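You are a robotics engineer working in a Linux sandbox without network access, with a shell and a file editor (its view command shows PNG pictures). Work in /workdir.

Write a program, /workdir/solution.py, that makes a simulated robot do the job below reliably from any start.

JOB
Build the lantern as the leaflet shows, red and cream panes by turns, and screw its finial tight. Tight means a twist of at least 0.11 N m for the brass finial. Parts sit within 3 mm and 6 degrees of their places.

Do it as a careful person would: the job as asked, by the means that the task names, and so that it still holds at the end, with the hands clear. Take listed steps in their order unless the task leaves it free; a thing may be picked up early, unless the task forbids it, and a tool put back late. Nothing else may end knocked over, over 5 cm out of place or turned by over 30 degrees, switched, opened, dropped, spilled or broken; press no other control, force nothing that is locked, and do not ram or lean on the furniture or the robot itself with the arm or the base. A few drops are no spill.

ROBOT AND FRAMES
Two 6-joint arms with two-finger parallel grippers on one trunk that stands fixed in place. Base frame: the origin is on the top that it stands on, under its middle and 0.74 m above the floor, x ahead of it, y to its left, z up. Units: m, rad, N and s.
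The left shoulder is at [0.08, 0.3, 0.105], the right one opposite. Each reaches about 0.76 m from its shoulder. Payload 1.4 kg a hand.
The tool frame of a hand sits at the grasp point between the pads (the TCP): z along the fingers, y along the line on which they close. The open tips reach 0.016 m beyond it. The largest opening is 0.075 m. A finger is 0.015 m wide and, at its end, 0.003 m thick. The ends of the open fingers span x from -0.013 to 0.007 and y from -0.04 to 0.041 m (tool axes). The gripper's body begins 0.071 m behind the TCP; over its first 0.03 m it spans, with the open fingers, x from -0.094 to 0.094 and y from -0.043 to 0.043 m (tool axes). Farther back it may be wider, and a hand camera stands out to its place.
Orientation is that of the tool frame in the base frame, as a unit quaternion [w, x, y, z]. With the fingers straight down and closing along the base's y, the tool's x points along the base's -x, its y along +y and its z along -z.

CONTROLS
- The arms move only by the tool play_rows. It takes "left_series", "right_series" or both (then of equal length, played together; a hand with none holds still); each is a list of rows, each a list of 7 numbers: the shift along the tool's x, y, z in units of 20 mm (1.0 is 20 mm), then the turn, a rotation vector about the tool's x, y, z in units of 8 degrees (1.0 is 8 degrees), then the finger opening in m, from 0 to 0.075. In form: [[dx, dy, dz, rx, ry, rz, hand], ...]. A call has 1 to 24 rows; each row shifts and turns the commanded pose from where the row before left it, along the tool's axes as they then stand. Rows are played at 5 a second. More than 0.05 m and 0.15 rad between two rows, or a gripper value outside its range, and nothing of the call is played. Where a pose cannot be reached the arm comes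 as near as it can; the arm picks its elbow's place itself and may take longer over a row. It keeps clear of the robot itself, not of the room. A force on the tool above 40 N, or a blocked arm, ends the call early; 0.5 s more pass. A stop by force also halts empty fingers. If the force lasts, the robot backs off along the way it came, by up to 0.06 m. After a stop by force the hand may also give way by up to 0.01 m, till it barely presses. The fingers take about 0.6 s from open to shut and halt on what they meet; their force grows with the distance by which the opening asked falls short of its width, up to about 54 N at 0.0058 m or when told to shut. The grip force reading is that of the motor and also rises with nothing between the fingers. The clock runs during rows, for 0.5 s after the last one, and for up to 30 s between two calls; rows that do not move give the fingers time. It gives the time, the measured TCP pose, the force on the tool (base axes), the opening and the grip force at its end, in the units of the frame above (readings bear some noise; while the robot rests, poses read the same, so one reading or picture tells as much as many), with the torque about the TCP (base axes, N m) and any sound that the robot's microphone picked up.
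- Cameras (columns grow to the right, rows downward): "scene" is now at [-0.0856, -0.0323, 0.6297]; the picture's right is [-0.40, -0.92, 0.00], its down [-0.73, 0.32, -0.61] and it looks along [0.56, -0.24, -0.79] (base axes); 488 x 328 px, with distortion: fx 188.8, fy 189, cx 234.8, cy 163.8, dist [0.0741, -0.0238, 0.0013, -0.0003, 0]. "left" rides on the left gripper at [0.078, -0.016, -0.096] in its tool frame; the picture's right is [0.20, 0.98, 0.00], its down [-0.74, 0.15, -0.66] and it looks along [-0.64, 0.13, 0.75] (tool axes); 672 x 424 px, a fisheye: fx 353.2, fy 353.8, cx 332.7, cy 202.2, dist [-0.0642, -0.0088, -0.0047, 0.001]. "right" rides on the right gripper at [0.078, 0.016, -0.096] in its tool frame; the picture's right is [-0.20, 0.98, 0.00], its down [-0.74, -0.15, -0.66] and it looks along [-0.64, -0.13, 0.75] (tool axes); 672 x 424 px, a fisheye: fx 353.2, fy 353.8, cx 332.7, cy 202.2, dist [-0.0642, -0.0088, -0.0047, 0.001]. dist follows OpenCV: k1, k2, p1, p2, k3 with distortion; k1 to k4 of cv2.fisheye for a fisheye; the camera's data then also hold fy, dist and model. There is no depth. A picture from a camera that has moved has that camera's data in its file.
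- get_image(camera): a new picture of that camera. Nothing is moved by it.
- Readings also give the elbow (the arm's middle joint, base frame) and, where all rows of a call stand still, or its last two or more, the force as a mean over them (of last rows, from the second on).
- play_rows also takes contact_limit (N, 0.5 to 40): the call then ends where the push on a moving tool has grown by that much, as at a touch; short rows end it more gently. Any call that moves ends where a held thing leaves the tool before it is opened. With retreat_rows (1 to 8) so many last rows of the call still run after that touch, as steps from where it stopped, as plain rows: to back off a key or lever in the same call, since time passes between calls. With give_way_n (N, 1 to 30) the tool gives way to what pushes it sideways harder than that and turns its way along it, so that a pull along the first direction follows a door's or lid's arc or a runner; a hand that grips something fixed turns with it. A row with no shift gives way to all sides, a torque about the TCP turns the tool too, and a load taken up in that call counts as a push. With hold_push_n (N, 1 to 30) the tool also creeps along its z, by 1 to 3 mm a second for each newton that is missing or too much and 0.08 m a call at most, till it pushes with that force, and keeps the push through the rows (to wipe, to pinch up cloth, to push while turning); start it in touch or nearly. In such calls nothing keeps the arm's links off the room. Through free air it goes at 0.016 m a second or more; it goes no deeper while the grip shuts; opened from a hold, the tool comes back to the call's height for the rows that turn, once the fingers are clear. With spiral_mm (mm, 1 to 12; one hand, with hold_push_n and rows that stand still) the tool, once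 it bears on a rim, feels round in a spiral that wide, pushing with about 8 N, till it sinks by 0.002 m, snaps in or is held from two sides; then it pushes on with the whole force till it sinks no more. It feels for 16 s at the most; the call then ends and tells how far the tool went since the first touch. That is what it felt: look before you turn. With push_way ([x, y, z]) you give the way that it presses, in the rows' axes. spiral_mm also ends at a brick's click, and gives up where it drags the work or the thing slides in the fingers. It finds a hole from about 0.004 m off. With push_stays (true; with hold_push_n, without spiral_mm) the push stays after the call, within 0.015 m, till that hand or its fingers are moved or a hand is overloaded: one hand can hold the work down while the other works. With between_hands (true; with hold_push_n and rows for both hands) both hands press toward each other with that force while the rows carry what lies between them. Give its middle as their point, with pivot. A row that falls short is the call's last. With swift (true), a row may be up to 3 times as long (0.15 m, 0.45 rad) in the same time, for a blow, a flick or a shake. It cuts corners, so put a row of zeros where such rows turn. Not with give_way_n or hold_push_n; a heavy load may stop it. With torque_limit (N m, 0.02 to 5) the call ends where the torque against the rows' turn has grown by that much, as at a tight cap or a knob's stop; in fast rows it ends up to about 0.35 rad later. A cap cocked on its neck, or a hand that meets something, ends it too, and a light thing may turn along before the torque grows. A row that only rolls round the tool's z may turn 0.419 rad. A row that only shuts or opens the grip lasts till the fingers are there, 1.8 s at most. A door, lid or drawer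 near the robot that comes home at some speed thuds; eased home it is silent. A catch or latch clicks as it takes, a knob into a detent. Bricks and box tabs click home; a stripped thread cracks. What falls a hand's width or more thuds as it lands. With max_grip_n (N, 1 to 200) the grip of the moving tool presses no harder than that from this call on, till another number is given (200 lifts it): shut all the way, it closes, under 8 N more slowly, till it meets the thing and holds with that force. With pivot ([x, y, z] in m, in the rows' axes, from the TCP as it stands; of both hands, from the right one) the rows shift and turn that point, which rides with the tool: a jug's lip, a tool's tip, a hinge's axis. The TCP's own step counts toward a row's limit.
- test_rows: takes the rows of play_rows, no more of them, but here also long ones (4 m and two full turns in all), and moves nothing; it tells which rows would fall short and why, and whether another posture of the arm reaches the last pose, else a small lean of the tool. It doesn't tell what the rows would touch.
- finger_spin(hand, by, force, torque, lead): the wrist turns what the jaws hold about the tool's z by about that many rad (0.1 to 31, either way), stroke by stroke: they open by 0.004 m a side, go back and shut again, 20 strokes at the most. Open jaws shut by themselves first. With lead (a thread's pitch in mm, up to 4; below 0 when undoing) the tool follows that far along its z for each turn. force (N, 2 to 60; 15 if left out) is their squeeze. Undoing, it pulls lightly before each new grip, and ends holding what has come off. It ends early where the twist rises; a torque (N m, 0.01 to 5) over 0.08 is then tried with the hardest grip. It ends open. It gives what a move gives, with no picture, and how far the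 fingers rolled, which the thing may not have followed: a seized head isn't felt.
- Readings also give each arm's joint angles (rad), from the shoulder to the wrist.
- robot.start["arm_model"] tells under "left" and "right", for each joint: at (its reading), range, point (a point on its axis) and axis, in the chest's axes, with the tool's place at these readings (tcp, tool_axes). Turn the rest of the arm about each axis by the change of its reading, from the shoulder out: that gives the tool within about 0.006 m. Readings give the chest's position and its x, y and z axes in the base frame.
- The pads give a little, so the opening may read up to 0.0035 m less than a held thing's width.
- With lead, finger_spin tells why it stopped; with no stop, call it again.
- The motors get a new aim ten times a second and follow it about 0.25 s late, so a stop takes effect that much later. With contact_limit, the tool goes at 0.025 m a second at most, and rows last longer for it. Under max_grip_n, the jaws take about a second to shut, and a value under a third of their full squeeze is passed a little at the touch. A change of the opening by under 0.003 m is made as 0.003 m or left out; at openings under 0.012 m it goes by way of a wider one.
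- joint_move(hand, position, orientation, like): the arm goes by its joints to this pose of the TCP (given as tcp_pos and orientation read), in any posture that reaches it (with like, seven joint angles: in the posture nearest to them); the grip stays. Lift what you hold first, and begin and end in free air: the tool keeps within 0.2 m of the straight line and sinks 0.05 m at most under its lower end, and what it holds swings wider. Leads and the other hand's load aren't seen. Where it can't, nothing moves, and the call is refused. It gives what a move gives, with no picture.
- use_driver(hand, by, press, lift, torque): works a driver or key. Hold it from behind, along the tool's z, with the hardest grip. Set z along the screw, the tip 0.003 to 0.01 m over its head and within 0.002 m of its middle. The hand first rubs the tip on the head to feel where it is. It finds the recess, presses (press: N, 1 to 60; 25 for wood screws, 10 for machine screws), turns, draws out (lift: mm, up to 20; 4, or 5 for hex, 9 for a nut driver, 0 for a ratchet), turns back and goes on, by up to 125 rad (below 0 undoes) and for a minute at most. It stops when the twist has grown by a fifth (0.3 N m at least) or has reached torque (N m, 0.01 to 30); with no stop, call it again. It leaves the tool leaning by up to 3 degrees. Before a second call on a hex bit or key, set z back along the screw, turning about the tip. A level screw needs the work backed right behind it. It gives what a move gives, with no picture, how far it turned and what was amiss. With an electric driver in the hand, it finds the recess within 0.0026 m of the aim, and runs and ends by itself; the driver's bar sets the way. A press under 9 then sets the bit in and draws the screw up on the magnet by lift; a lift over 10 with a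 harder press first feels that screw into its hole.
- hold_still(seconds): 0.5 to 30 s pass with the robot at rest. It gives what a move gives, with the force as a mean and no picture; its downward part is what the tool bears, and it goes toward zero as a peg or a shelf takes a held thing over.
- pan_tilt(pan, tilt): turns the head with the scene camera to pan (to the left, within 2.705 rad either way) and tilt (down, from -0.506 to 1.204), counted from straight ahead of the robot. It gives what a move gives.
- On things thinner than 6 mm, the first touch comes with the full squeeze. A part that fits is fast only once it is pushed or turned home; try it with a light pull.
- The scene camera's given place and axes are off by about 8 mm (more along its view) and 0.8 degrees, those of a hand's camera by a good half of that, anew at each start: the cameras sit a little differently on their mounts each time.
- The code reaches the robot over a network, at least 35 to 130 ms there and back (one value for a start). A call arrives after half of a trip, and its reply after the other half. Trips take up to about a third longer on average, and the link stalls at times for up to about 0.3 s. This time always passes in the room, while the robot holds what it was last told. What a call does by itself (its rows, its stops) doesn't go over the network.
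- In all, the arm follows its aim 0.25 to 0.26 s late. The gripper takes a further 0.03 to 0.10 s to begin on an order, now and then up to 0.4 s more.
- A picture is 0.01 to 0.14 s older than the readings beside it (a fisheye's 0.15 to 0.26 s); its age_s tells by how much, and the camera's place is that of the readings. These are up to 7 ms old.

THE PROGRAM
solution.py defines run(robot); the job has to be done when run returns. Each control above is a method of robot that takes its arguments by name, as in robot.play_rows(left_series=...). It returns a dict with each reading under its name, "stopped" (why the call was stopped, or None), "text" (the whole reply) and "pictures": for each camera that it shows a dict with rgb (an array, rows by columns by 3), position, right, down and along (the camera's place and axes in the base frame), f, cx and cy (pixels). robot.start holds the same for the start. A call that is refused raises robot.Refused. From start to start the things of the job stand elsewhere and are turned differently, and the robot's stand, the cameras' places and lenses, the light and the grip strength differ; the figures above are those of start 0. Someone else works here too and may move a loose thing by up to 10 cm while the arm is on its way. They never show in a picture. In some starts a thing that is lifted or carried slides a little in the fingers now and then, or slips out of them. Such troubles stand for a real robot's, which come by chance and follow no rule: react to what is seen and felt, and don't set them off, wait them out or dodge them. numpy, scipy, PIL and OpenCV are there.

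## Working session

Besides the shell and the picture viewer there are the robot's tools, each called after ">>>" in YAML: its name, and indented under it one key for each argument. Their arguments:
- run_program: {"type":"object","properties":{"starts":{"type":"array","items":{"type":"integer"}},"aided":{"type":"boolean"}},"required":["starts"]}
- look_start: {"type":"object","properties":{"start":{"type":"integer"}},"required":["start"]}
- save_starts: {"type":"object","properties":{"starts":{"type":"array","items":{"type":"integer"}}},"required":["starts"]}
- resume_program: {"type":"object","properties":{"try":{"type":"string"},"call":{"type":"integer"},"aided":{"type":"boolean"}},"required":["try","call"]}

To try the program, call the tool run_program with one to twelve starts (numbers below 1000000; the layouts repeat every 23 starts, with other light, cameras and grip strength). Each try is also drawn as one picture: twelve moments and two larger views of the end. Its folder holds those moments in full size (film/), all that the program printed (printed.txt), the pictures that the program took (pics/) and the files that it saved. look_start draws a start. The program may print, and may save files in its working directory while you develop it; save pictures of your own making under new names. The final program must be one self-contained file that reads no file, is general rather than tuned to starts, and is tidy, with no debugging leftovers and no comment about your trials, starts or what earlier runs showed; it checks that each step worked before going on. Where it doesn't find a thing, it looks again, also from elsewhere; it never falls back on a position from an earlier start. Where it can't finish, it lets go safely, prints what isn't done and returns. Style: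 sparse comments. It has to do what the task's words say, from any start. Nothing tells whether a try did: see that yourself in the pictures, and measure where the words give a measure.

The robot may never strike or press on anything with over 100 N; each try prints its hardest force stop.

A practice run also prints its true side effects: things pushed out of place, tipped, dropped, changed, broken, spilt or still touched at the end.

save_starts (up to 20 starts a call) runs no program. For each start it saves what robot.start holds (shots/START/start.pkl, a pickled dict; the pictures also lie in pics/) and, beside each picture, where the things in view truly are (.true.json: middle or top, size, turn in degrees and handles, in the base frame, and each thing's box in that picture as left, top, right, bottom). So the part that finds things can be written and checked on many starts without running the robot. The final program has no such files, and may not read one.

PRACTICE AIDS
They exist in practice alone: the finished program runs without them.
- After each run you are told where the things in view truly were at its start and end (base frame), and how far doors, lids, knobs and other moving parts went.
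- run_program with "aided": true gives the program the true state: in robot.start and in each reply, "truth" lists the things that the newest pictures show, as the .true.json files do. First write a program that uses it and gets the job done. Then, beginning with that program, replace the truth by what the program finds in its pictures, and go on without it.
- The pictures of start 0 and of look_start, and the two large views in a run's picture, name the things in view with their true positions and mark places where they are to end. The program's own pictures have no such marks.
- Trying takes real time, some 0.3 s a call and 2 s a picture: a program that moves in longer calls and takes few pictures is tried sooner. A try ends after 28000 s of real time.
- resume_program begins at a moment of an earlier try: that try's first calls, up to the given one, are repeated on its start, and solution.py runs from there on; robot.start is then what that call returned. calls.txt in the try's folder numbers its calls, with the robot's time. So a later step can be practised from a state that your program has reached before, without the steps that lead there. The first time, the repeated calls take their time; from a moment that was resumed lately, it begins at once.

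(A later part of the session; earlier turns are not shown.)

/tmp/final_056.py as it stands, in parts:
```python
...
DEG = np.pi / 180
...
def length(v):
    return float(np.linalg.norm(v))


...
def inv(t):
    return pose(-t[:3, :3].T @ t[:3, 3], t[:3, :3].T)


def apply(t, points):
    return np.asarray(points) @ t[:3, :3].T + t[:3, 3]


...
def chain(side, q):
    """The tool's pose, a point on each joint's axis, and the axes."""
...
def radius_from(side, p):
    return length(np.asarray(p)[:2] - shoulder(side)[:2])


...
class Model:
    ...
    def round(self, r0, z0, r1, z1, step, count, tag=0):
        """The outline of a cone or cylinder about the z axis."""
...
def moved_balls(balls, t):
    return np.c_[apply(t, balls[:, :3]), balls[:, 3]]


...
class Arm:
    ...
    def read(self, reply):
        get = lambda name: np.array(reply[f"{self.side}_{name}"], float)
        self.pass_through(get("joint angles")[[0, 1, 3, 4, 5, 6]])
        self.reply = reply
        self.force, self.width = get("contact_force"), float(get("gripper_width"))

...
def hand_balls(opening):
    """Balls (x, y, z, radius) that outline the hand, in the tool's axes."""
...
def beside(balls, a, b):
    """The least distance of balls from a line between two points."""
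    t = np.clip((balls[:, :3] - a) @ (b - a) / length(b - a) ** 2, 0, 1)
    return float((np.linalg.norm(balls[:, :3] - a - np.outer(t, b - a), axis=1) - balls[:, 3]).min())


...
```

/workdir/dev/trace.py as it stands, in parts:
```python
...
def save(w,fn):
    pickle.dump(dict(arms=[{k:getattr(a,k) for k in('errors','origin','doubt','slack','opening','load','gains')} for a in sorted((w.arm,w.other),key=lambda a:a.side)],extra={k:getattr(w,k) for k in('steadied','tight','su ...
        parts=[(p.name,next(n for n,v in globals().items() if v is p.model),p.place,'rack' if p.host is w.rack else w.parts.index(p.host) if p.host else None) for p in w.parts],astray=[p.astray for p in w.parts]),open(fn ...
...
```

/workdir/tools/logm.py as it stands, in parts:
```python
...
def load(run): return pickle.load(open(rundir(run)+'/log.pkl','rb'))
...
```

```bash
cd /workdir; cat dev/trace.py dev/hooks.py dev/fin.py | cut -c1-260; cat src/a_geom.py | sed -n 90,170p
```

```text
import traceback
OUT=open('trace.txt','w')
def say(*a): print(*a,file=OUT); OUT.flush()
CALLS=[0]
class Counted:
    def __init__(s,r): s.r=r; s.start=r.start; s.Refused=r.Refused
    def __getattr__(s,n):
        f=getattr(s.r,n)
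        def g(**k):
            o=f(**k); CALLS[0]+=1; return o
        return g
MID={'base':.016,'candle':.032,'post':.073,'pane':.066,'roof':.034,'finial':.0205}
def truth_of(a,name,near,within=.06):
    c=[t for t in (getattr(a,'truth',None) or []) if t['name'].endswith(name) and length(np.array(t['centre'])-near)<within]
    return min(c,key=lambda t:length(np.array(t['centre'])-near)) if c else None
def tcheck(w,part,t):
    p=apply(t,Z*MID[part.name]); u=truth_of(w.arm,part.name,p)
    if not u: return 'no truth'
    return 'true-est %s tilt %s/%.1f'%(mm(np.array(u['centre'])-p-OFF[0]),u['tilt'],lean(t)/DEG)
OFF=[np.zeros(3)]
LAST=[None]
_fit2=fit
def fit(*a,**k):
    LAST[0]=_fit2(*a,**k); return LAST[0]
def wrap_method(cls,name,before=None,after=None):
    f=getattr(cls,name)
    def g(self,*a,**k):
        b=before(self,*a,**k) if before else None
        try: r=f(self,*a,**k)
        except Trouble as e:
            if after:
                try: after(self,b,e,*a,**k)
                except Exception: pass
            raise
        if after: after(self,b,r,*a,**k)
        return r
    setattr(cls,name,g)
lf=lambda:'%.2f/%d'%(LAST[0].match,LAST[0].seen)
now=lambda a:'t%.0f c%d'%(a.reply['time_s'],CALLS[0])
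def _take(w,part,g,grasp):
    NAME[0]='take '+part.name; say('TAKE',part.name,mm(part.pose[:2,3]),'tilt %d h %.3f w %.0f lean %.0f'%(round(np.arccos(np.clip(-g[2,2],-1,1))/DEG*np.sign(-g[2,0] or 1)),g[2,3],grasp.width/MM,lean(part.pose)/DEG),now(w.arm))
wrap_method(Hand,'take',_take,lambda w,b,r,*a:say('  taken',r or '',w.arm.width,w.arm.reply['right_grip_force']))
wrap_method(Hand,'see',lambda w,p,s:p.pose,lambda w,b,r,p,s:p.host is None and say('  see',len(LOG)-1,six(gap(b,LAST[0].pose)),lf(),tcheck(w,p,LAST[0].pose)))
def _sl(w,b,r,pic):
    u=truth_of(w.arm,'lantern base',w.base.pose[:3,3],.2)
    d=np.array(u['centre'])-apply(w.base.pose,Z*.016) if u else None
    if u and length(d)<.008: OFF[0]=d
    say('  lantern',pic.index,six(gap(b,LAST[0].pose)),lf(),'true-est',mm(d) if u else None)
wrap_method(Hand,'see_lantern',lambda w,p:w.base.pose,_sl)
wrap_method(Hand,'see_held',lambda w,p,*a:w.in_hand,lambda w,b,r,pic,*a:say('  held',pic.index,'slid %.1f'%(r/MM),six(gap(np.eye(4),w.in_hand@inv(b))),lf(),'used' if b is not w.in_hand else 'kept',tcheck(w,w.held,pic.tool@w.in_hand)))
def wrap_fn(name,after):
    f=globals()[name]
    def g(*a,**k):
        r=f(*a,**k); after(r,*a,**k); return r
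    globals()[name]=g
wrap_fn('foot_shift',lambda r,pic,t:say('   foot',pic.index,None if r is None else mm(r)))
wrap_fn('pane_has_slid',lambda r,pic,t:r and say('!  SLID',pic.index))
wrap_method(Hand,'square',lambda w:say('! square',now(w.arm)),lambda w,b,r:say('  squared',r or '',six(gap(np.eye(4),w.in_hand@w.planned_hold)),now(w.arm)))
wrap_method(Hand,'see_rack',lambda w,p:w.rack.pose,lambda w,b,r,pic:say('  rack',pic.index,six(gap(b,LAST[0].pose)),lf()))
CUR={}
def _put(w,seat,host): NAME[0]='put '+w.held.name; CUR.update(w=w,seat=seat,part=w.held,host=host); say(' PUT',now(w.arm))
wrap_method(Hand,'put',_put,lambda w,b,r,seat,host:say('  DONE',r or '',tcheck(w,CUR['part'],placed(seat,host))))
def _steer(a,b,r,tip,goal,*x,**k):
    if not r: say('  steer failed',mm(goal-apply(a.tool,tip)),(a.q/DEG).round(),now(a))
wrap_method(Arm,'steer',None,_steer)
def _rel(a,tip):
    w=CUR['w']; c=unit(a.tool[:3,1]*[1,1,0]); return mm(np.array([c,np.cross(Z,c),Z])@(apply(a.tool,tip)-(placed(CUR['seat'],CUR['host']))[:3,3]))
def _lower(a,b,r,tip,h):
    if b is not None: say('  lower',b,'->',_rel(a,tip),r,'F',a.force[2],now(a))
wrap_method(Arm,'lower',lambda a,tip,h:_rel(a,tip) if NAME[0].startswith('put') else None,_lower)
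def save(w,fn):
    pickle.dump(dict(arms=[{k:getattr(a,k) for k in('errors','origin','doubt','slack','opening','load','gains')} for a in sorted((w.arm,w.other),key=lambda a:a.side)],extra={k:getattr(w,k) for k in('steadied','tight','surveyed','planned_hold','unsure')},grasp=
        parts=[(p.name,next(n for n,v in globals().items() if v is p.model),p.place,'rack' if p.host is w.rack else w.parts.index(p.host) if p.host else None) for p in w.parts],astray=[p.astray for p in w.parts]),open(fn,'wb'))
def restore(w,fn):
    d=pickle.load(open(fn,'rb')); w.arm.errors,w.arm.slack,w.arm.opening,w.fixed,OFF[0],w.in_hand=d['errors'],d['slack'],d['opening'],d['fixed'],d['off'],d['in_hand']
    w.arm.doubt=0.0; w.surveyed=True; w.__dict__.update(d.get('extra',{}))
    if 'arms' in d:
        for a,v in zip((w.other,w.arm),d['arms']): a.__dict__.update(v)
    else: w.fixed=w.fixed[:-1]
    w.parts=[Part(n,globals()[m],t) for n,m,t,h in d['parts']]
    for p,(n,m,t,h),a in zip(w.parts,d['parts'],d['astray']): p.host=None if h is None else w.rack if h=='rack' else w.parts[h]; p.astray=a
    w.rack.place,w.post_rack.place=d['racks']
    if d.get('grasp'): n,k=d['grasp']; w.grasp=([GRASPS[n]]+MAKESHIFTS.get(n,[]))[k]
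    one=lambda n:[p for p in w.parts if p.name==n]
    w.base,w.roof,w.candle,w.finial=(one(n)[0] for n in('base','roof','candle','finial')); w.posts,w.panes=one('post'),one('pane')
    w.held=None if d['held'] is None else w.parts[d['held']]; CALLS[0]=int(fn.split('_c')[-1].split('.')[0])
wrap_method(Hand,'see_roof',None,lambda w,b,r,pic:say('  roof',pic.index,six(gap(pose(Z*ROOF_Z),same_turn(w.roof.place,np.eye(4)))),lf()))
wrap_method(Fitter,'see_finial',None,lambda w,b,r:say('  gap',r if isinstance(r,Exception) else mm(r),lf(),ftruth(w),now(w.arm)))
wrap_method(Fitter,'stroke',None,lambda w,b,r,*a:r and say('  stroke',a,r,now(w.arm)))

def _mark(name):
    def before(w,*a,**k):
        NAME[0]=name
        if w.surveyed and w.arm.side=='right': save(w,'state_c%d.pkl'%CALLS[0])
        if name!='install': say('*',name,now(w.arm))
    return before
for _n in('survey','install','draw_base_near','straighten_panes','steady_roof','fetch','screw_finial','regain','stand_down'): wrap_method(Job,_n,_mark(_n) if _n!='fetch' else (lambda w,p,t:p.name=='finial' and _mark('fetch')(w)))
def _why(w,b,r,*a):
    if isinstance(r,Exception): say('!',repr(r),now(w.arm),'<',' '.join('%s:%d'%(f.name,f.lineno) for f in traceback.extract_tb(r.__traceback__)[1:] if f.name!='g'))
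wrap_method(Job,'work',None,_why); wrap_method(Job,'regain',None,_why)
wrap_method(Job,'locate',lambda w,p,*a:p.pose,lambda w,b,r,p,*a:say('  locate',p.name,r or '',six(gap(b,p.pose)),p.host and p.host.name,tcheck(w,p,p.pose)))
def _slants(w,b,r):
    out=[]; T=[t for d in LOG[-5:] for t in d['truth'] or []]; bs=[t for t in T if t['name']=='lantern base']
    if bs:
        B=same_turn(flat(*bs[0]['centre'][:2],bs[0]['yaw']*DEG),w.base.pose)
        for pane in w.panes:
            u=[(x,t['tilt']) for t in T if t['name'].endswith('silk pane') for x in [apply(inv(B@pane.place),t['centre'])] if length(x-Z*.065)<.009]
            out.append(int(np.sign(u[-1][0][0])*u[-1][1]) if u else None)
    say('! slants',len(LOG)-5,r if isinstance(r,Exception) else np.array(r)/DEG,'true',out)
wrap_method(Job,'slants',None,_slants)

wrap_method(Hand,'set_down',lambda w,t:(NAME.__setitem__(0,'set '+w.held.name),say(' SET',mm(t[:3,3]),'lean %.0f yaw %.0f'%(lean(t)/DEG,heading(t[:3,0] if lean(t)<1 else t[:3,2])/DEG),now(w.arm)),w.held)[2],lambda w,b,r,t:say('  set',r or '',tcheck(w,b,b.pose)
wrap_fn('refine',lambda f,pics,model,t,o:f[0]>.35 and say('   refine',len(pics),mm(apply(t,model.middle)),'->',mm(apply(f[1],model.middle)),'lean %.1f %.2f'%(lean(f[1])/DEG,f[0])))
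wrap_fn('knocked',lambda r,pics,t,o:r is None or say('! not straight',mm(t[:3,3]),r[:2,2].round(2),pics[0].index))
wrap_method(Job,'scour',lambda w,p,pics:say('  scour',p.name,pics[0].index,pics[-1].index))


# ================================================================ development only
import pickle, time
np.set_printoptions(precision=4, suppress=True, linewidth=190)
LOG = []
REC = []
NAME = ['']
VERB = [True]
def tr(items, name): return [t for t in items if name in t['name']]
def dump():
    pickle.dump(LOG, open('log.pkl', 'wb')); pickle.dump(REC, open('rec.pkl', 'wb'))
def _picture(self, margin=4):
    r = self.robot.get_image(camera=self.side); d = dict(r['pictures'][self.side])
    d.update(name=NAME[0], cam=self.side, truth=r.get('truth'), q=self.q, slack=self.slack, g=self.width, errors=self.errors.copy(), origin=self.origin, time=self.reply['time_s'], rec=len(REC), fits=[])
    LOG.append(d); self.truth = r.get('truth')
    pic = Picture(d); pic.q, pic.slack, pic.width = self.q, self.slack, self.width; pic.index = len(LOG) - 1; pic.balance(self.gains); d['gains'] = self.gains
    self.place(pic, margin); return pic
Arm.picture = _picture
def scene(robot):
    r = robot.get_image(camera='scene'); d = dict(r['pictures']['scene']); d.update(name=NAME[0], cam='scene', truth=r.get('truth'), fits=[]); LOG.append(d); return r.get('truth')
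MARKS = [None]
_outline = outline
def outline(*a, **k):
    MARKS[0] = _outline(*a, **k); return MARKS[0]
_fit = fit
def fit(pics, model, guess, spread, *a, **k):
    f = _fit(pics, model, guess, spread, *a, **k)
    if NAME[0] != 'survey' and hasattr(pics, 'index') and not isinstance(pics, (list, tuple)):
        name = next((n for n, v in globals().items() if v is model), '?')
        LOG[pics.index]['fits'].append(dict(model=name, guess=guess, spread=spread, pose=f.pose, match=f.match, seen=f.seen, marks=MARKS[0][:, :3].astype(np.float32), hits=np.ones(len(MARKS[0]), bool)))
    return f
_read = Arm.read
def _logread(self, reply):
    _read(self, reply); self.torque = np.array(reply[self.side + '_torque'])
    extra = [l for l in reply['text'].split('\n') if l and not l.startswith(('time_s', 'left_', 'right_', 'chest', 'head pan', 'right joints allow', 'left joints allow', 'stops so far: ')) or 'stopped' in l]
    REC.append(dict(name=NAME[0], side=self.side, t=reply['time_s'], q=self.q, aim=getattr(self, 'aim', None), f=self.force, T=self.torque, g=self.width, gf=reply[self.side + '_grip_force'], tool=self.tool, extra=extra))
    if VERB[0] and len(REC) > 2 and (extra or reply.get('stopped')): say('   [%s %.1f]' % (NAME[0], reply['time_s']), *extra)
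Arm.read = _logread
def mm(v): return np.round(np.asarray(v) / MM, 1)
def six(d): return np.round(np.asarray(d) / np.r_[[MM] * 3, [DEG] * 3], 1)
def show(a, tag=''):
    t = a.tool
    print(tag, 't', a.reply['time_s'], 'p', mm(t[:3, 3]), 'aim-q', None if a.aim is None else np.round((a.aim - a.q) / DEG, 1), 'F', a.force, 'T', a.torque, 'g', a.width, a.reply[a.side + '_grip_force'])
def run(robot):
    try: probe(robot)
    finally: dump()
def ftruth(w):
    u=[t for t in w.arm.truth or [] if t['name']=='brass finial']; r=[t for t in w.arm.truth or [] if t['name']=='lantern roof']
    return [(t['centre'],t['yaw'],t['tilt']) for t in u+r]
def rd(w,tag,top):
    a=w.arm; t=a.tool@w.in_hand
    lag=(a.aim-a.q-a.friction(a.q)[0])/DEG if a.aim is not None else np.zeros(6)
    say(tag,mm(t[:3,3]-top),'lean %.1f yaw %.1f'%(lean(t)/DEG,wrap(heading(a.tool[:3,2])-bearing_from('right',top))/DEG),'lag',lag.round(1),'F',a.force,'T',a.torque,a.width,now(a),a.reply['stopped'] or '')
def offs(robot):
    T=scene(robot) or []; b=[t for t in T if t['name']=='lantern base']
    if not b: return 'no base'
    b=b[0]; B=flat(*b['centre'][:2],b['yaw']*DEG); out=['base %s %s'%(b['centre'][:2],b['yaw'])]
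    for t in T:
        for n,pl,h in(('post',socket_place,.073),('pane',slot_place,.066)):
            if t['name'].endswith(n) and 'model' not in t['name']:
                d=[apply(inv(B@pl(k)),t['centre'])-Z*h for k in range(6)]; k=np.argmin([length(x) for x in d]); out.append('%s%d %s %s'%(n[:2],k,(d[k]/MM).round().astype(int),t['tilt']))
        if t['name']=='lantern roof': out.append('roof %s yaw %.0f tilt %s'%((apply(inv(B),t['centre'])/MM).round(),wrap((t['yaw']-b['yaw'])*DEG,60*DEG)/DEG,t['tilt']))
    return ' | '.join(out)
def pinch(w,k,roll,back=0,depth=.010):
    return w.roof.pose@spin(30+60*k)@pose((BASE_R*np.cos(30*DEG)+.016-depth+back,0,.016),hand_axes(np.pi,90*DEG))@spin(roll)

def wrap(a, period=2 * np.pi):
    return (a + period / 2) % period - period / 2


def heading(v):
    return float(np.arctan2(v[1], v[0]))


def bearing(a):
    return np.array([np.cos(a), np.sin(a), 0.0])


def lean(t):
    return float(np.arccos(np.clip(t[2, 2], -1, 1)))


def hand_axes(yaw, tilt=0.0):
    """Fingers down, then tilted towards the heading yaw; the camera is behind."""
    return rot(Z * yaw) @ rot(-Y * tilt) @ np.diag([-1.0, 1.0, -1.0])


# ---------------------------------------------------------------- arm kinematics

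JOINT_RANGE = np.array([[-2.583, 3.019], [-1.536, 2.059], [0.035, 3.054],
                        [-1.536, 1.536], [0.035, 3.107], [-2.059, 2.059]])
SIGN = {"right": 1.0, "left": -1.0}
UPPER_ARM, FOREARM, WRIST = 0.264, np.array([-0.06, 0.0, 0.245]), 0.074
HAND = np.array([0.044, 0.0, 0.1663])


def shoulder(side):
    return np.array([0.06, -0.3 * SIGN[side], 0.105])


def chain(side, q):
    """The tool's pose, a point on each joint's axis, and the axes."""
    s = SIGN[side]
    r1 = rot(Z * s * q[0])
    p1 = shoulder(side)
    p2 = p1 + r1[:, 0] * 0.02
    p3 = p2 + r1 @ rot(Y * q[1])[:, 2] * UPPER_ARM
    p4 = p3 + r1 @ rot(Y * (q[1] + q[2])) @ FOREARM
    r4 = r1 @ rot(Y * (q[1] + q[2] + q[3]))
    p5 = p4 + r4[:, 2] * WRIST
    r6 = r4 @ rot(X * s * (q[4] - np.pi / 2)) @ rot(Z * s * q[5])
    axes = np.array([s * Z, r1[:, 1], r1[:, 1], r1[:, 1], s * r4[:, 0], s * r6[:, 2]])
    return pose(p5 + r6 @ HAND, r6), np.array([p1, p2, p3, p4, p5, p5]), axes


def forward(side, q):
    return chain(side, q)[0]


def inverse(side, t):
    """Joint angles for a tool pose, and how far they stay within their ranges."""
    s = SIGN[side]
    w = t[:3, 3] - t[:3, :3] @ HAND - shoulder(side)
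    a = heading(w)
    m = rot(-Z * a) @ t[:3, :3]
    sway = np.arcsin(np.clip(m[1, 2], -1, 1))
    pitch = np.arctan2(m[0, 2], m[2, 2]) % (2 * np.pi)
    roll = heading(((rot(Y * pitch) @ rot(-X * sway)).T @ m)[:, 0])
    u = np.hypot(w[0], w[1]) - 0.02 - WRIST * np.sin(pitch)
    v = w[2] - WRIST * np.cos(pitch)
    fore = length(FOREARM)
    c = (u * u + v * v - UPPER_ARM ** 2 - fore ** 2) / (2 * UPPER_ARM * fore)
    bend = np.arccos(np.clip(c, -1, 1))
    q2 = np.arctan2(u, v) - np.arctan2(fore * np.sin(bend), UPPER_ARM + fore * np.cos(bend))
    q3 = bend + np.arctan2(-FOREARM[0], FOREARM[2])
    q = np.array([s * a, q2, q3, pitch - q2 - q3, np.pi / 2 - s * sway, s * roll])
    room = min((q - JOINT_RANGE[:, 0]).min(), (JOINT_RANGE[:, 1] - q).min(), 2 * (0.96 - c))
    return q, room


def bearing_from(side, p):
    return heading(np.asarray(p)[:2] - shoulder(side)[:2])


def radius_from(side, p):
    return length(np.asarray(p)[:2] - shoulder(side)[:2])
```

```bash
cd /workdir; sed -n 110,150p runs/057_start48/trace.txt | cut -c1-260; cat > /tmp/u1.py <<'E'
import pickle,sys,numpy as np
sys.path.insert(0,'/workdir')
exec(open('/tmp/final_056.py').read())
np.set_printoptions(precision=3,suppress=True,linewidth=200)
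for run in ['057_start48','048_start46']:
    R=pickle.load(open(f'/workdir/runs/{run}/rec.pkl','rb'))
    for i,r in enumerate(R):
        if any("robot's body" in e for e in r['extra']):
            for k in range(max(0,i-2),min(len(R),i+2)):
                x=R[k]; t,p,_=chain('right',x['q'])
                print(run,k,x['t'],(x['q']/DEG).round(1),None if x['aim'] is None else (x['aim']/DEG).round(1),t[:3,3],x['extra'])
            print()
E
python3 /tmp/u1.py; sed -n 1,5p runs/010_start11/printed.txt | cut -c1-300; cat tools/st.py; ls runs/*/rec.pkl | wc -l
```

```text
TAKE pane [ 243.6 -373.7] tilt 15 h 0.114 w 5 lean 0 t440 c322
  rack 65 [-1.  -1.4  0.6 -0.1  0.2 -0.1] 0.78/398
  rack 66 [ 0.5 -0.9  0.1 -0.3 -0.1  0.1] 0.80/387
  taken  0.0042 55.6
 PUT t458 c331
! DROP at row 5 of 24
   [put pane 471.9]
  DONE the pane is not where it was no truth
! Lost('the pane is not where it was') t474 c335 < work:2662 build_frame:2485 <lambda>:2919 fill:2423 install:2404 put:2300 bring:2916 _dbring:2905 bring:2243 travel:1651 check_grip:1658
! truth [('red', [0.137, -0.457, 0.003], 170.0, 90)]
* regain t474 c336
  locate base  [ 1.9  1.9 -0.3  0.4 -0.1  0.4] None true-est [-14.6 -10.8  -0.1] tilt 0/0.6
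  locate roof  [ 0.7  1.7  0.8  0.2 -0.1 -0.1] None true-est [ -9.2 -10.1  -0.8] tilt 0/0.2
  locate finial  [ 0.1 -1.8 -1.7 -0.  -0.1 -0. ] None no truth
  scour pane 68 80
   refine 13 [ 154.  -452.     2.5] -> [ 154.  -452.1    3.9] lean 90.3 0.79
   refine 13 [ 157.  -431.     2.5] -> [ 154.1 -452.1    3.9] lean 90.0 0.79
   refine 13 [ 154.  -437.    17.5] -> [ 154.  -452.1    3.9] lean 90.2 0.79
   refine 13 [ 151.  -458.    17.5] -> [ 154.  -452.1    3.9] lean 90.3 0.79
   refine 13 [ 158.4 -437.6   56.5] -> [ 153.5 -451.5    1.3] lean 89.8 0.57
   [regain 548.5] right hand out of reach, approached as far as the arm can: row 2 (row 2: the arm would meet the robot's body; short by 0.004 m and 0.122 rad)
! truth [('red', [0.137, -0.457, 0.003], 170.0, 90)]
* regain t548 c369
! GIVE UP [(array([ 165. , -387. ,    4.2]), False)]
! truth [('red', [0.137, -0.457, 0.003], 170.0, 90)]
* regain t548 c370
! truth [('red', [0.137, -0.457, 0.003], 170.0, 90)]
* regain t548 c371
! truth [('red', [0.137, -0.457, 0.003], 170.0, 90)]
* regain t548 c372
! GIVE UP []
base [0.292, -0.2] 85.0 | po1 [0 0 0] 0 | pa2 [237  20 -81] 90 | po0 [-1 -1  0] 0 | pa3 [132 -13 -15] 0 | po5 [0 0 0] 0 | pa2 [ 98  88 -15] 0 | po2 [0 1 0] 0 | pa3 [151  27 -15] 0 | po3 [ 0 -1  0] 0 | pa3 [113 -54 -15] 0 | po4 [ 0 -1  0] 0 | pa3 [170  68 -15] 
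057_start48 284 513.4 [ 34.2   5.4  84.1  74.2  95.1 -73.5] [ 34.5   6.1  85.   74.9  95.9 -72.7] [ 0.376 -0.154  0.2  ] []
057_start48 285 547.4 [ -89.3  -25.   139.2   70.9   65.4 -113.1] [ -89.9  -25.3  140.1   70.    64.2 -115. ] [ 0.094 -0.452  0.056] []
057_start48 286 548.5 [ -84.1  -23.8  138.8   71.1   68.2 -107.2] [-34.   -7.2 126.   73.2 109.6 -33.2] [ 0.098 -0.445  0.053] ["right hand out of reach, approached as far as the arm can: row 2 (row 2: the arm would meet the robot's body; short by 0.004 m and 0.122 rad)"]

048_start46 63 230.2 [-73.7  -7.3 144.5  40.2  52.2 116.8] [-73.6  -7.9 143.1  41.2  51.8 116.8] [ 0.251 -0.478  0.048] []
048_start46 64 240.3 [-16.2 -41.8 139.5  44.2  60.   57.5] [ 30.  -65.9 165.3  29.3 118.7  24.7] [ 0.284 -0.245  0.157] []
048_start46 65 243.8 [ 29.7 -64.3 163.6  28.4 119.7  26.3] [ 30.  -65.9 165.3  29.3 118.7  24.7] [ 0.257 -0.263  0.068] ["right hand out of reach, approached as far as the arm can: row 13 (row 13: the arm would meet the robot's body; short by 0.004 m and 0.017 rad)"]
048_start46 66 244.6 [ 29.5 -64.1 163.5  28.2 119.7  26.3] None [ 0.258 -0.263  0.069] []

048_start46 82 291.7 [-23.5   5.3  83.7  68.6  92.8 -70.3] [-23.7   4.2  83.5  68.5  92.8 -71.2] [ 0.375 -0.491  0.206] []
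048_start46 83 294.2 [ 11.    5.9  83.   68.5  92.1 -70.8] [ 11.1   6.7  81.6  68.5  91.9 -71.4] [ 0.431 -0.276  0.206] []
048_start46 84 300.4 [ 29.8 -64.2 163.3  28.5 120.4  26.5] [ 30.  -65.9 165.3  29.3 118.7  24.7] [ 0.258 -0.264  0.071] ["right hand out of reach, approached as far as the arm can: row 18 (row 18: the arm would meet the robot's body; short by 0.005 m and 0.017 rad)"]
048_start46 85 301.2 [ 29.8 -64.3 163.3  28.3 120.   26.2] None [ 0.258 -0.263  0.071] []

   [base 50.4] None right hand out of reach, approached as far as the arm can: row 6 (row 6: the arm would meet the robot's body; short by 0.002 m and 0.122 rad)
from core import *
class FakeRobot:
    Refused=KeyError
    start={s+k:v for s in('left','right') for k,v in {'_joint angles':[0,.4,0,1.3,1.3,1.5,0],'_contact_force':[0]*3,'_torque':[0]*3,'_gripper_width':.075}.items()}
def state(fn):
    d=pickle.load(open(fn,'rb')); w=Job(FakeRobot()); w.__dict__.update(d.get('extra',{}))
    w.fixed,w.in_hand=d['fixed'],d['in_hand']
    w.other.q=w.other.motors(reaching('left',.24,40,.225,0,19))[0]
    for a,v in zip((w.other,w.arm),d['arms']): a.__dict__.update(v)
    w.parts=[Part(n,globals()[m],t) for n,m,t,h in d['parts']]
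    for p,(n,m,t,h) in zip(w.parts,d['parts']): p.host=None if h is None else w.rack if h=='rack' else w.parts[h]
    if 'racks' in d: w.rack.place,w.post_rack.place=d['racks']
    one=lambda n:[p for p in w.parts if p.name==n]
    w.base,w.roof,w.candle,w.finial=(one(n)[0] for n in('base','roof','candle','finial')); w.posts,w.panes=one('post'),one('pane')
    w.held=None if d['held'] is None else w.parts[d['held']]; return w
69
```

```bash
cd /workdir; ls runs/057_start48/film; python3 -c "
from PIL import Image
print(Image.open('runs/057_start48/film.png').size)"
```

```text
00_0s.png
01_23s.png
02_61s.png
03_107s.png
04_138s.png
05_178s.png
06_225s.png
07_284s.png
08_357s.png
09_474s.png
10_549s.png
11_549s.png
(1280, 1000)
```

View /workdir/runs/057_start48/film.png

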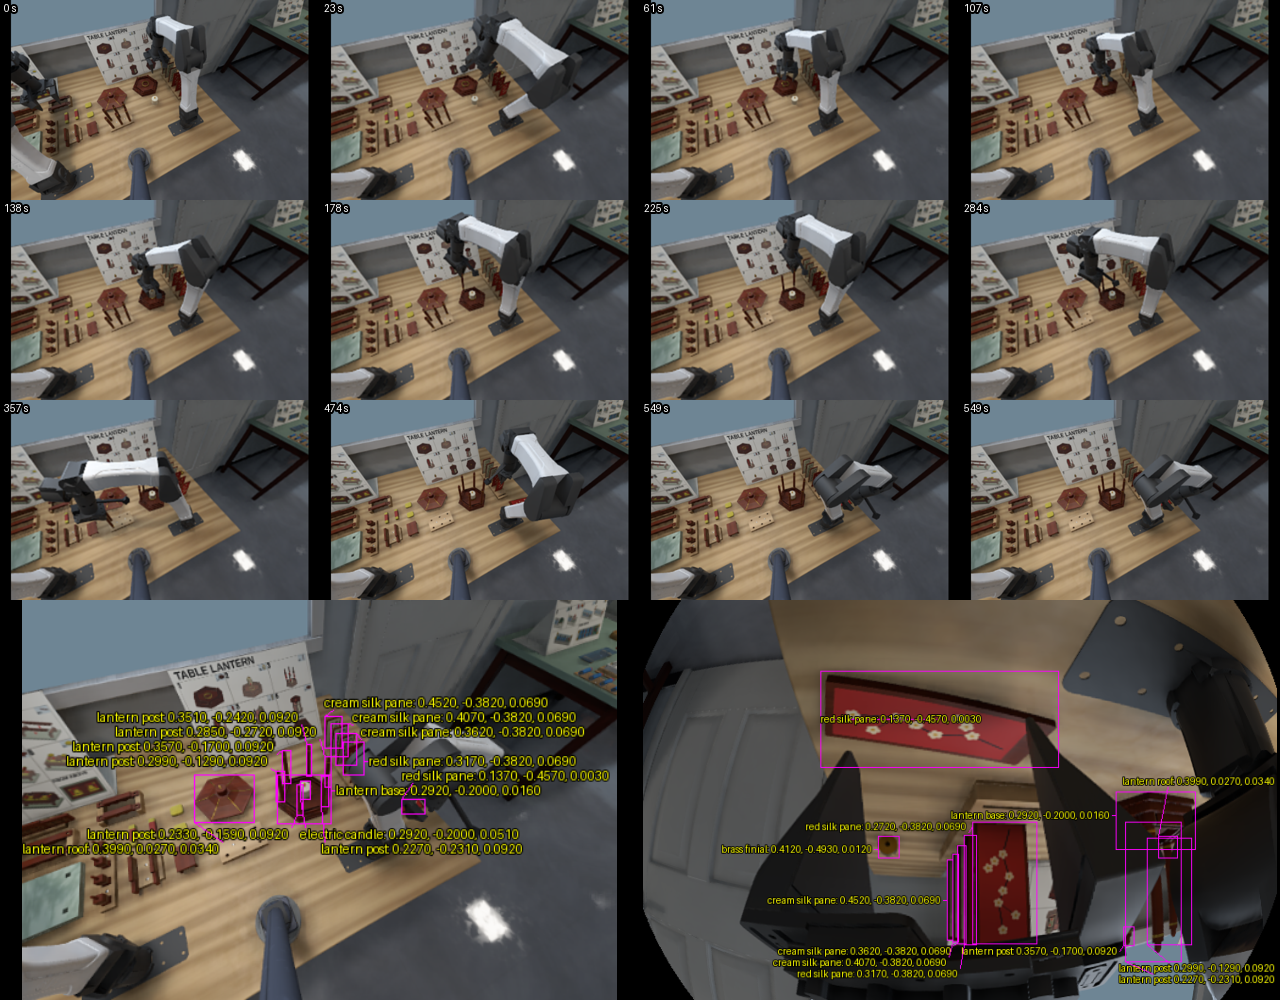

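```bash
cd /workdir; cat > /tmp/u2.py <<'E'
import pickle,sys,glob,numpy as np
exec(open('/tmp/final_056.py').read())
np.set_printoptions(precision=3,suppress=True,linewidth=200)
def own(q,g):
    t,p,_=chain('right',q); hand=moved_balls(hand_balls(round(g,2)),t)
    return beside(hand,p[1],p[2])-.046, beside(hand,p[0]*[1,1,0],p[0]+.02*Z)-.046, length(p[4]-p[1])-.125, radius_from('right',t[:3,3]), t[2,3]
rows=[]
for fn in sorted(glob.glob('runs/0[2-5]*/rec.pkl')):
    try: R=pickle.load(open(fn,'rb'))
    except Exception: continue
    for i,r in enumerate(R):
        if r.get('side')!='right': continue
        o=own(r['q'],r['g']); bad=any("robot's body" in e for e in r['extra'])
        rows.append((fn[5:16],i,r['name'],o,(r['q']/DEG).round(),bad))
for k in range(2):
    print('measure',k)
    seen=set()
    for r in sorted(rows,key=lambda r:r[3][k]):
        key=(r[0],r[2],r[5])
        if key in seen: continue
        seen.add(key); print(r[0],r[1],r[2],np.array(r[3]),r[4],r[5])
        if len(seen)>22: break
E
python3 /tmp/u2.py
```

```text
measure 0
036_start8/ 28 take candle [0.006 0.021 0.041 0.116 0.042] [ 21. -21. 143.  64.  98. -36.] False
034_start8/ 28 take candle [0.007 0.022 0.041 0.117 0.042] [ 21. -21. 143.  63.  97. -37.] False
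050_start73 32 take candle [0.01  0.018 0.05  0.133 0.039] [ 24. -24. 143.  58.  93.  23.] False
040_start27 34 take candle [0.01  0.019 0.049 0.134 0.038] [ 25. -25. 143.  57.  93.  23.] False
048_start50 28 take candle [0.012 0.02  0.052 0.132 0.041] [ 25. -24. 142.  58.  93.  24.] False
040_start15 79 take post [0.012 0.038 0.121 0.153 0.132] [ 48. -27. 122.  74.  86. -10.] False
044_start38 77 take post [0.013 0.039 0.121 0.153 0.133] [ 48. -27. 122.  74.  86.  -9.] False
049_start50 29 take candle [0.014 0.022 0.054 0.134 0.041] [ 25. -23. 142.  58.  93.  24.] False
040_start15 33 take candle [0.014 0.023 0.054 0.142 0.04 ] [-83. -24. 142.  56.  92.  23.] False
043_start2/ 481 regain [0.015 0.013 0.067 0.136 0.121] [ 69. -51. 136.  67. 110.  33.] False
043_start2/ 390 set pane [0.015 0.035 0.037 0.177 0.138] [100. -51. 145.  61. 152.  56.] False
044_start38 34 take candle [0.015 0.024 0.051 0.14  0.039] [-83. -25. 143.  56.  92.  24.] False
047_start38 60 take pane [0.015 0.03  0.11  0.167 0.11 ] [ 16. -25. 127.  67.  89.   2.] False
044_start34 112 take base [0.017 0.031 0.085 0.173 0.037] [ -8. -13. 136.  53.  90.  11.] False
051_start48 276 put pane [0.017 0.056 0.136 0.143 0.158] [ 27. -28. 117.  80.  87.  -8.] False
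034_start11 150 take base [0.018 0.033 0.087 0.173 0.037] [ -8. -12. 135.  54.  90.  11.] False
048_start46 88 regain [0.02  0.037 0.019 0.2   0.102] [ 29. -62. 155.  35. 120.  26.] False
040_start24 43 take candle [0.021 0.033 0.07  0.164 0.046] [-65. -21. 139.  54.  96.  22.] False
040_start15 24 survey [0.021 0.037 0.048 0.185 0.071] [-16. -42. 146.  45. 102.  28.] False
049_start50 612 set pane [0.022 0.041 0.043 0.179 0.114] [ 83. -47. 145.  55. 139.  49.] False
057_start48 286 regain [0.022 0.04  0.053 0.149 0.053] [ -84.  -24.  139.   71.   68. -107.] True
044_start34 343 take post [0.022 0.075 0.138 0.157 0.057] [ 45.  13. 117.  77.  92.  -5.] False
040_start14 44 survey [0.022 0.039 0.044 0.171 0.082] [ 74. -44. 144.  57. 116.  66.] False
measure 1
043_start2/ 481 regain [0.015 0.013 0.067 0.136 0.121] [ 69. -51. 136.  67. 110.  33.] False
050_start73 32 take candle [0.01  0.018 0.05  0.133 0.039] [ 24. -24. 143.  58.  93.  23.] False
040_start27 34 take candle [0.01  0.019 0.049 0.134 0.038] [ 25. -25. 143.  57.  93.  23.] False
048_start50 28 take candle [0.012 0.02  0.052 0.132 0.041] [ 25. -24. 142.  58.  93.  24.] False
036_start8/ 29 take candle [0.007 0.021 0.041 0.117 0.04 ] [ 21. -21. 143.  63.  98. -36.] False
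034_start8/ 28 take candle [0.007 0.022 0.041 0.117 0.042] [ 21. -21. 143.  63.  97. -37.] False
049_start50 29 take candle [0.014 0.022 0.054 0.134 0.041] [ 25. -23. 142.  58.  93.  24.] False
040_start15 33 take candle [0.014 0.023 0.054 0.142 0.04 ] [-83. -24. 142.  56.  92.  23.] False
044_start38 34 take candle [0.015 0.024 0.051 0.14  0.039] [-83. -25. 143.  56.  92.  24.] False
034_start11 23 survey [0.023 0.027 0.062 0.147 0.089] [ 16. -36. 138.  64. 100. -34.] False
047_start38 60 take pane [0.015 0.03  0.11  0.167 0.11 ] [ 16. -25. 127.  67.  89.   2.] False
048_start46 65 set candle [ 0.031  0.03  -0.01   0.201  0.068] [ 30. -64. 164.  28. 120.  26.] True
048_start46 68 regain [ 0.031  0.031 -0.01   0.202  0.069] [ 29. -64. 164.  28. 120.  26.] False
048_start46 67 set candle [ 0.031  0.031 -0.01   0.202  0.069] [ 30. -64. 164.  28. 120.  26.] False
044_start34 112 take base [0.017 0.031 0.085 0.173 0.037] [ -8. -13. 136.  53.  90.  11.] False
034_start11 150 take base [0.018 0.033 0.087 0.173 0.037] [ -8. -12. 135.  54.  90.  11.] False
040_start24 43 take candle [0.021 0.033 0.07  0.164 0.046] [-65. -21. 139.  54.  96.  22.] False
054_start55 24 survey [0.025 0.033 0.073 0.174 0.093] [  2. -37. 138.  56. 104.  28.] False
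043_start2/ 390 set pane [0.015 0.035 0.037 0.177 0.138] [100. -51. 145.  61. 152.  56.] False
040_start15 24 survey [0.021 0.037 0.048 0.185 0.071] [-16. -42. 146.  45. 102.  28.] False
044_start38 23 survey [0.025 0.037 0.112 0.192 0.089] [-25. -20. 128.  59.  89.   2.] False
034_start7/ 28 take candle [0.026 0.038 0.064 0.157 0.043] [-59. -22. 140.  55.  96.  27.] False
040_start15 81 take post [0.013 0.038 0.121 0.154 0.132] [ 48. -27. 122.  73.  86. -10.] False
```

```bash
cd /workdir; cat > /tmp/u3.py <<'E'
import pickle,sys,glob,numpy as np
exec(open('/tmp/final_056.py').read())
np.set_printoptions(precision=3,suppress=True,linewidth=200)
a=np.array([-89.9,-25.3,140.1,70.,64.2,-115.])*DEG; b=np.array([-34.,-7.2,126.,73.2,109.6,-33.2])*DEG
def near(q,g=.075):
    t,p,_=chain('right',q); B=hand_balls(g); hand=moved_balls(B,t); out=[]
    for u,v in((p[1],p[2]),(p[0]*[1,1,0],p[0]+.02*Z),(p[2],p[3])):
        s=np.clip((hand[:,:3]-u)@(v-u)/length(v-u)**2,0,1); d=np.linalg.norm(hand[:,:3]-u-np.outer(s,v-u),axis=1)-hand[:,3]; k=d.argmin()
        out.append('d %.3f ball %s axis pt in tool %s s %.2f'%(d[k],B[k],apply(inv(t),u+s[k]*(v-u)),s[k]))
    return out
for s in (0,.05,.1,.15,.2,.3,.5):
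    q=a+(b-a)*s; print(s,(q/DEG).round()); print('   ',*near(q),sep='\n    ')
for q in ([21,-21,143,64,98,-36],[69,-51,136,67,110,33],[100,-51,145,61,152,56]):
    print(q); print('   ',*near(np.array(q)*DEG,.06),sep='\n    ')
E
python3 /tmp/u3.py; python3 - <<'E'
from PIL import Image
im=Image.open('/workdir/runs/057_start48/film/11_549s.png'); print(im.size)
w,h=im.size
im.crop((int(w*.5),int(h*.15),int(w*.95),int(h*.8))).resize((1100,int(1100*.65*h/(.45*w))),Image.LANCZOS).save('/workdir/view/stuck.png')
E
```

```text
0 [ -90.  -25.  140.   70.   64. -115.]
   
    d 0.066 ball [-0.043  0.065 -0.056  0.   ] axis pt in tool [-0.044  0.131 -0.052] s 0.00
    d 0.082 ball [-0.056  0.065 -0.066  0.   ] axis pt in tool [-0.06   0.147 -0.068] s 1.00
    d 0.033 ball [-0.044  0.    -0.17   0.038] axis pt in tool [-0.073 -0.014 -0.233] s 1.00
0.05 [ -87.  -24.  139.   70.   66. -111.]
   
    d 0.067 ball [-0.043  0.065 -0.056  0.   ] axis pt in tool [-0.039  0.131 -0.048] s 0.00
    d 0.084 ball [-0.056  0.065 -0.066  0.   ] axis pt in tool [-0.053  0.149 -0.065] s 1.00
    d 0.033 ball [-0.044  0.    -0.17   0.038] axis pt in tool [-0.072 -0.011 -0.234] s 1.00
0.1 [ -84.  -23.  139.   70.   69. -107.]
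   
    d 0.068 ball [-0.031  0.065 -0.056  0.   ] axis pt in tool [-0.034  0.131 -0.044] s 0.00
    d 0.086 ball [-0.043  0.065 -0.056  0.   ] axis pt in tool [-0.045  0.15  -0.057] s 0.96
    d 0.033 ball [-0.044  0.    -0.17   0.038] axis pt in tool [-0.07  -0.008 -0.235] s 1.00
0.15 [ -82.  -23.  138.   70.   71. -103.]
   
    d 0.069 ball [-0.031  0.065 -0.056  0.   ] axis pt in tool [-0.029  0.132 -0.041] s 0.00
    d 0.087 ball [-0.043  0.065 -0.056  0.   ] axis pt in tool [-0.039  0.152 -0.055] s 0.98
    d 0.033 ball [-0.044  0.    -0.17   0.038] axis pt in tool [-0.067 -0.005 -0.236] s 1.00
0.2 [-79. -22. 137.  71.  73. -99.]
   
    d 0.070 ball [-0.031  0.065 -0.056  0.   ] axis pt in tool [-0.025  0.132 -0.037] s 0.00
    d 0.088 ball [-0.031  0.065 -0.056  0.   ] axis pt in tool [-0.032  0.153 -0.05 ] s 0.96
    d 0.032 ball [-0.044  0.    -0.17   0.038] axis pt in tool [-0.065 -0.003 -0.237] s 1.00
0.3 [-73. -20. 136.  71.  78. -90.]
   
    d 0.072 ball [-0.018  0.065 -0.056  0.   ] axis pt in tool [-0.016  0.132 -0.031] s 0.00
    d 0.090 ball [-0.018  0.065 -0.056  0.   ] axis pt in tool [-0.019  0.154 -0.045] s 0.97
    d 0.032 ball [-0.044  0.    -0.17   0.038] axis pt in tool [-0.06  -0.    -0.239] s 1.00
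0.5 [-62. -16. 133.  72.  87. -74.]
   
    d 0.078 ball [ 0.007  0.06  -0.046  0.   ] axis pt in tool [ 0.002  0.134 -0.021] s 0.00
    d 0.093 ball [ 0.007  0.065 -0.056  0.   ] axis pt in tool [ 0.008  0.156 -0.038] s 1.00
    d 0.032 ball [-0.044  0.    -0.17   0.038] axis pt in tool [-0.048  0.001 -0.24 ] s 1.00
[21, -21, 143, 64, 98, -36]
   
    d 0.052 ball [ 0.007  0.057 -0.061  0.   ] axis pt in tool [ 0.05   0.087 -0.06 ] s 0.00
    d 0.067 ball [ 0.083  0.016 -0.1    0.019] axis pt in tool [ 0.069  0.097 -0.077] s 1.00
    d 0.032 ball [-0.044  0.    -0.17   0.038] axis pt in tool [-0.038 -0.008 -0.24 ] s 1.00
[69, -51, 136, 67, 110, 33]
   
    d 0.062 ball [ 0.083  0.016 -0.1    0.019] axis pt in tool [ 0.105 -0.05  -0.06 ] s 0.06
    d 0.060 ball [ 0.083  0.016 -0.1    0.019] axis pt in tool [ 0.104 -0.055 -0.071] s 1.00
    d 0.033 ball [-0.044  0.    -0.17   0.038] axis pt in tool [-0.058 -0.021 -0.236] s 1.00
[100, -51, 145, 61, 152, 56]
   
    d 0.059 ball [ 0.083  0.016 -0.1    0.019] axis pt in tool [ 0.098 -0.058 -0.121] s 0.00
    d 0.079 ball [ 0.083  0.016 -0.1    0.019] axis pt in tool [ 0.104 -0.077 -0.124] s 0.82
    d 0.034 ball [-0.044  0.    -0.17   0.038] axis pt in tool [-0.098 -0.037 -0.201] s 1.00
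(640, 400)
```

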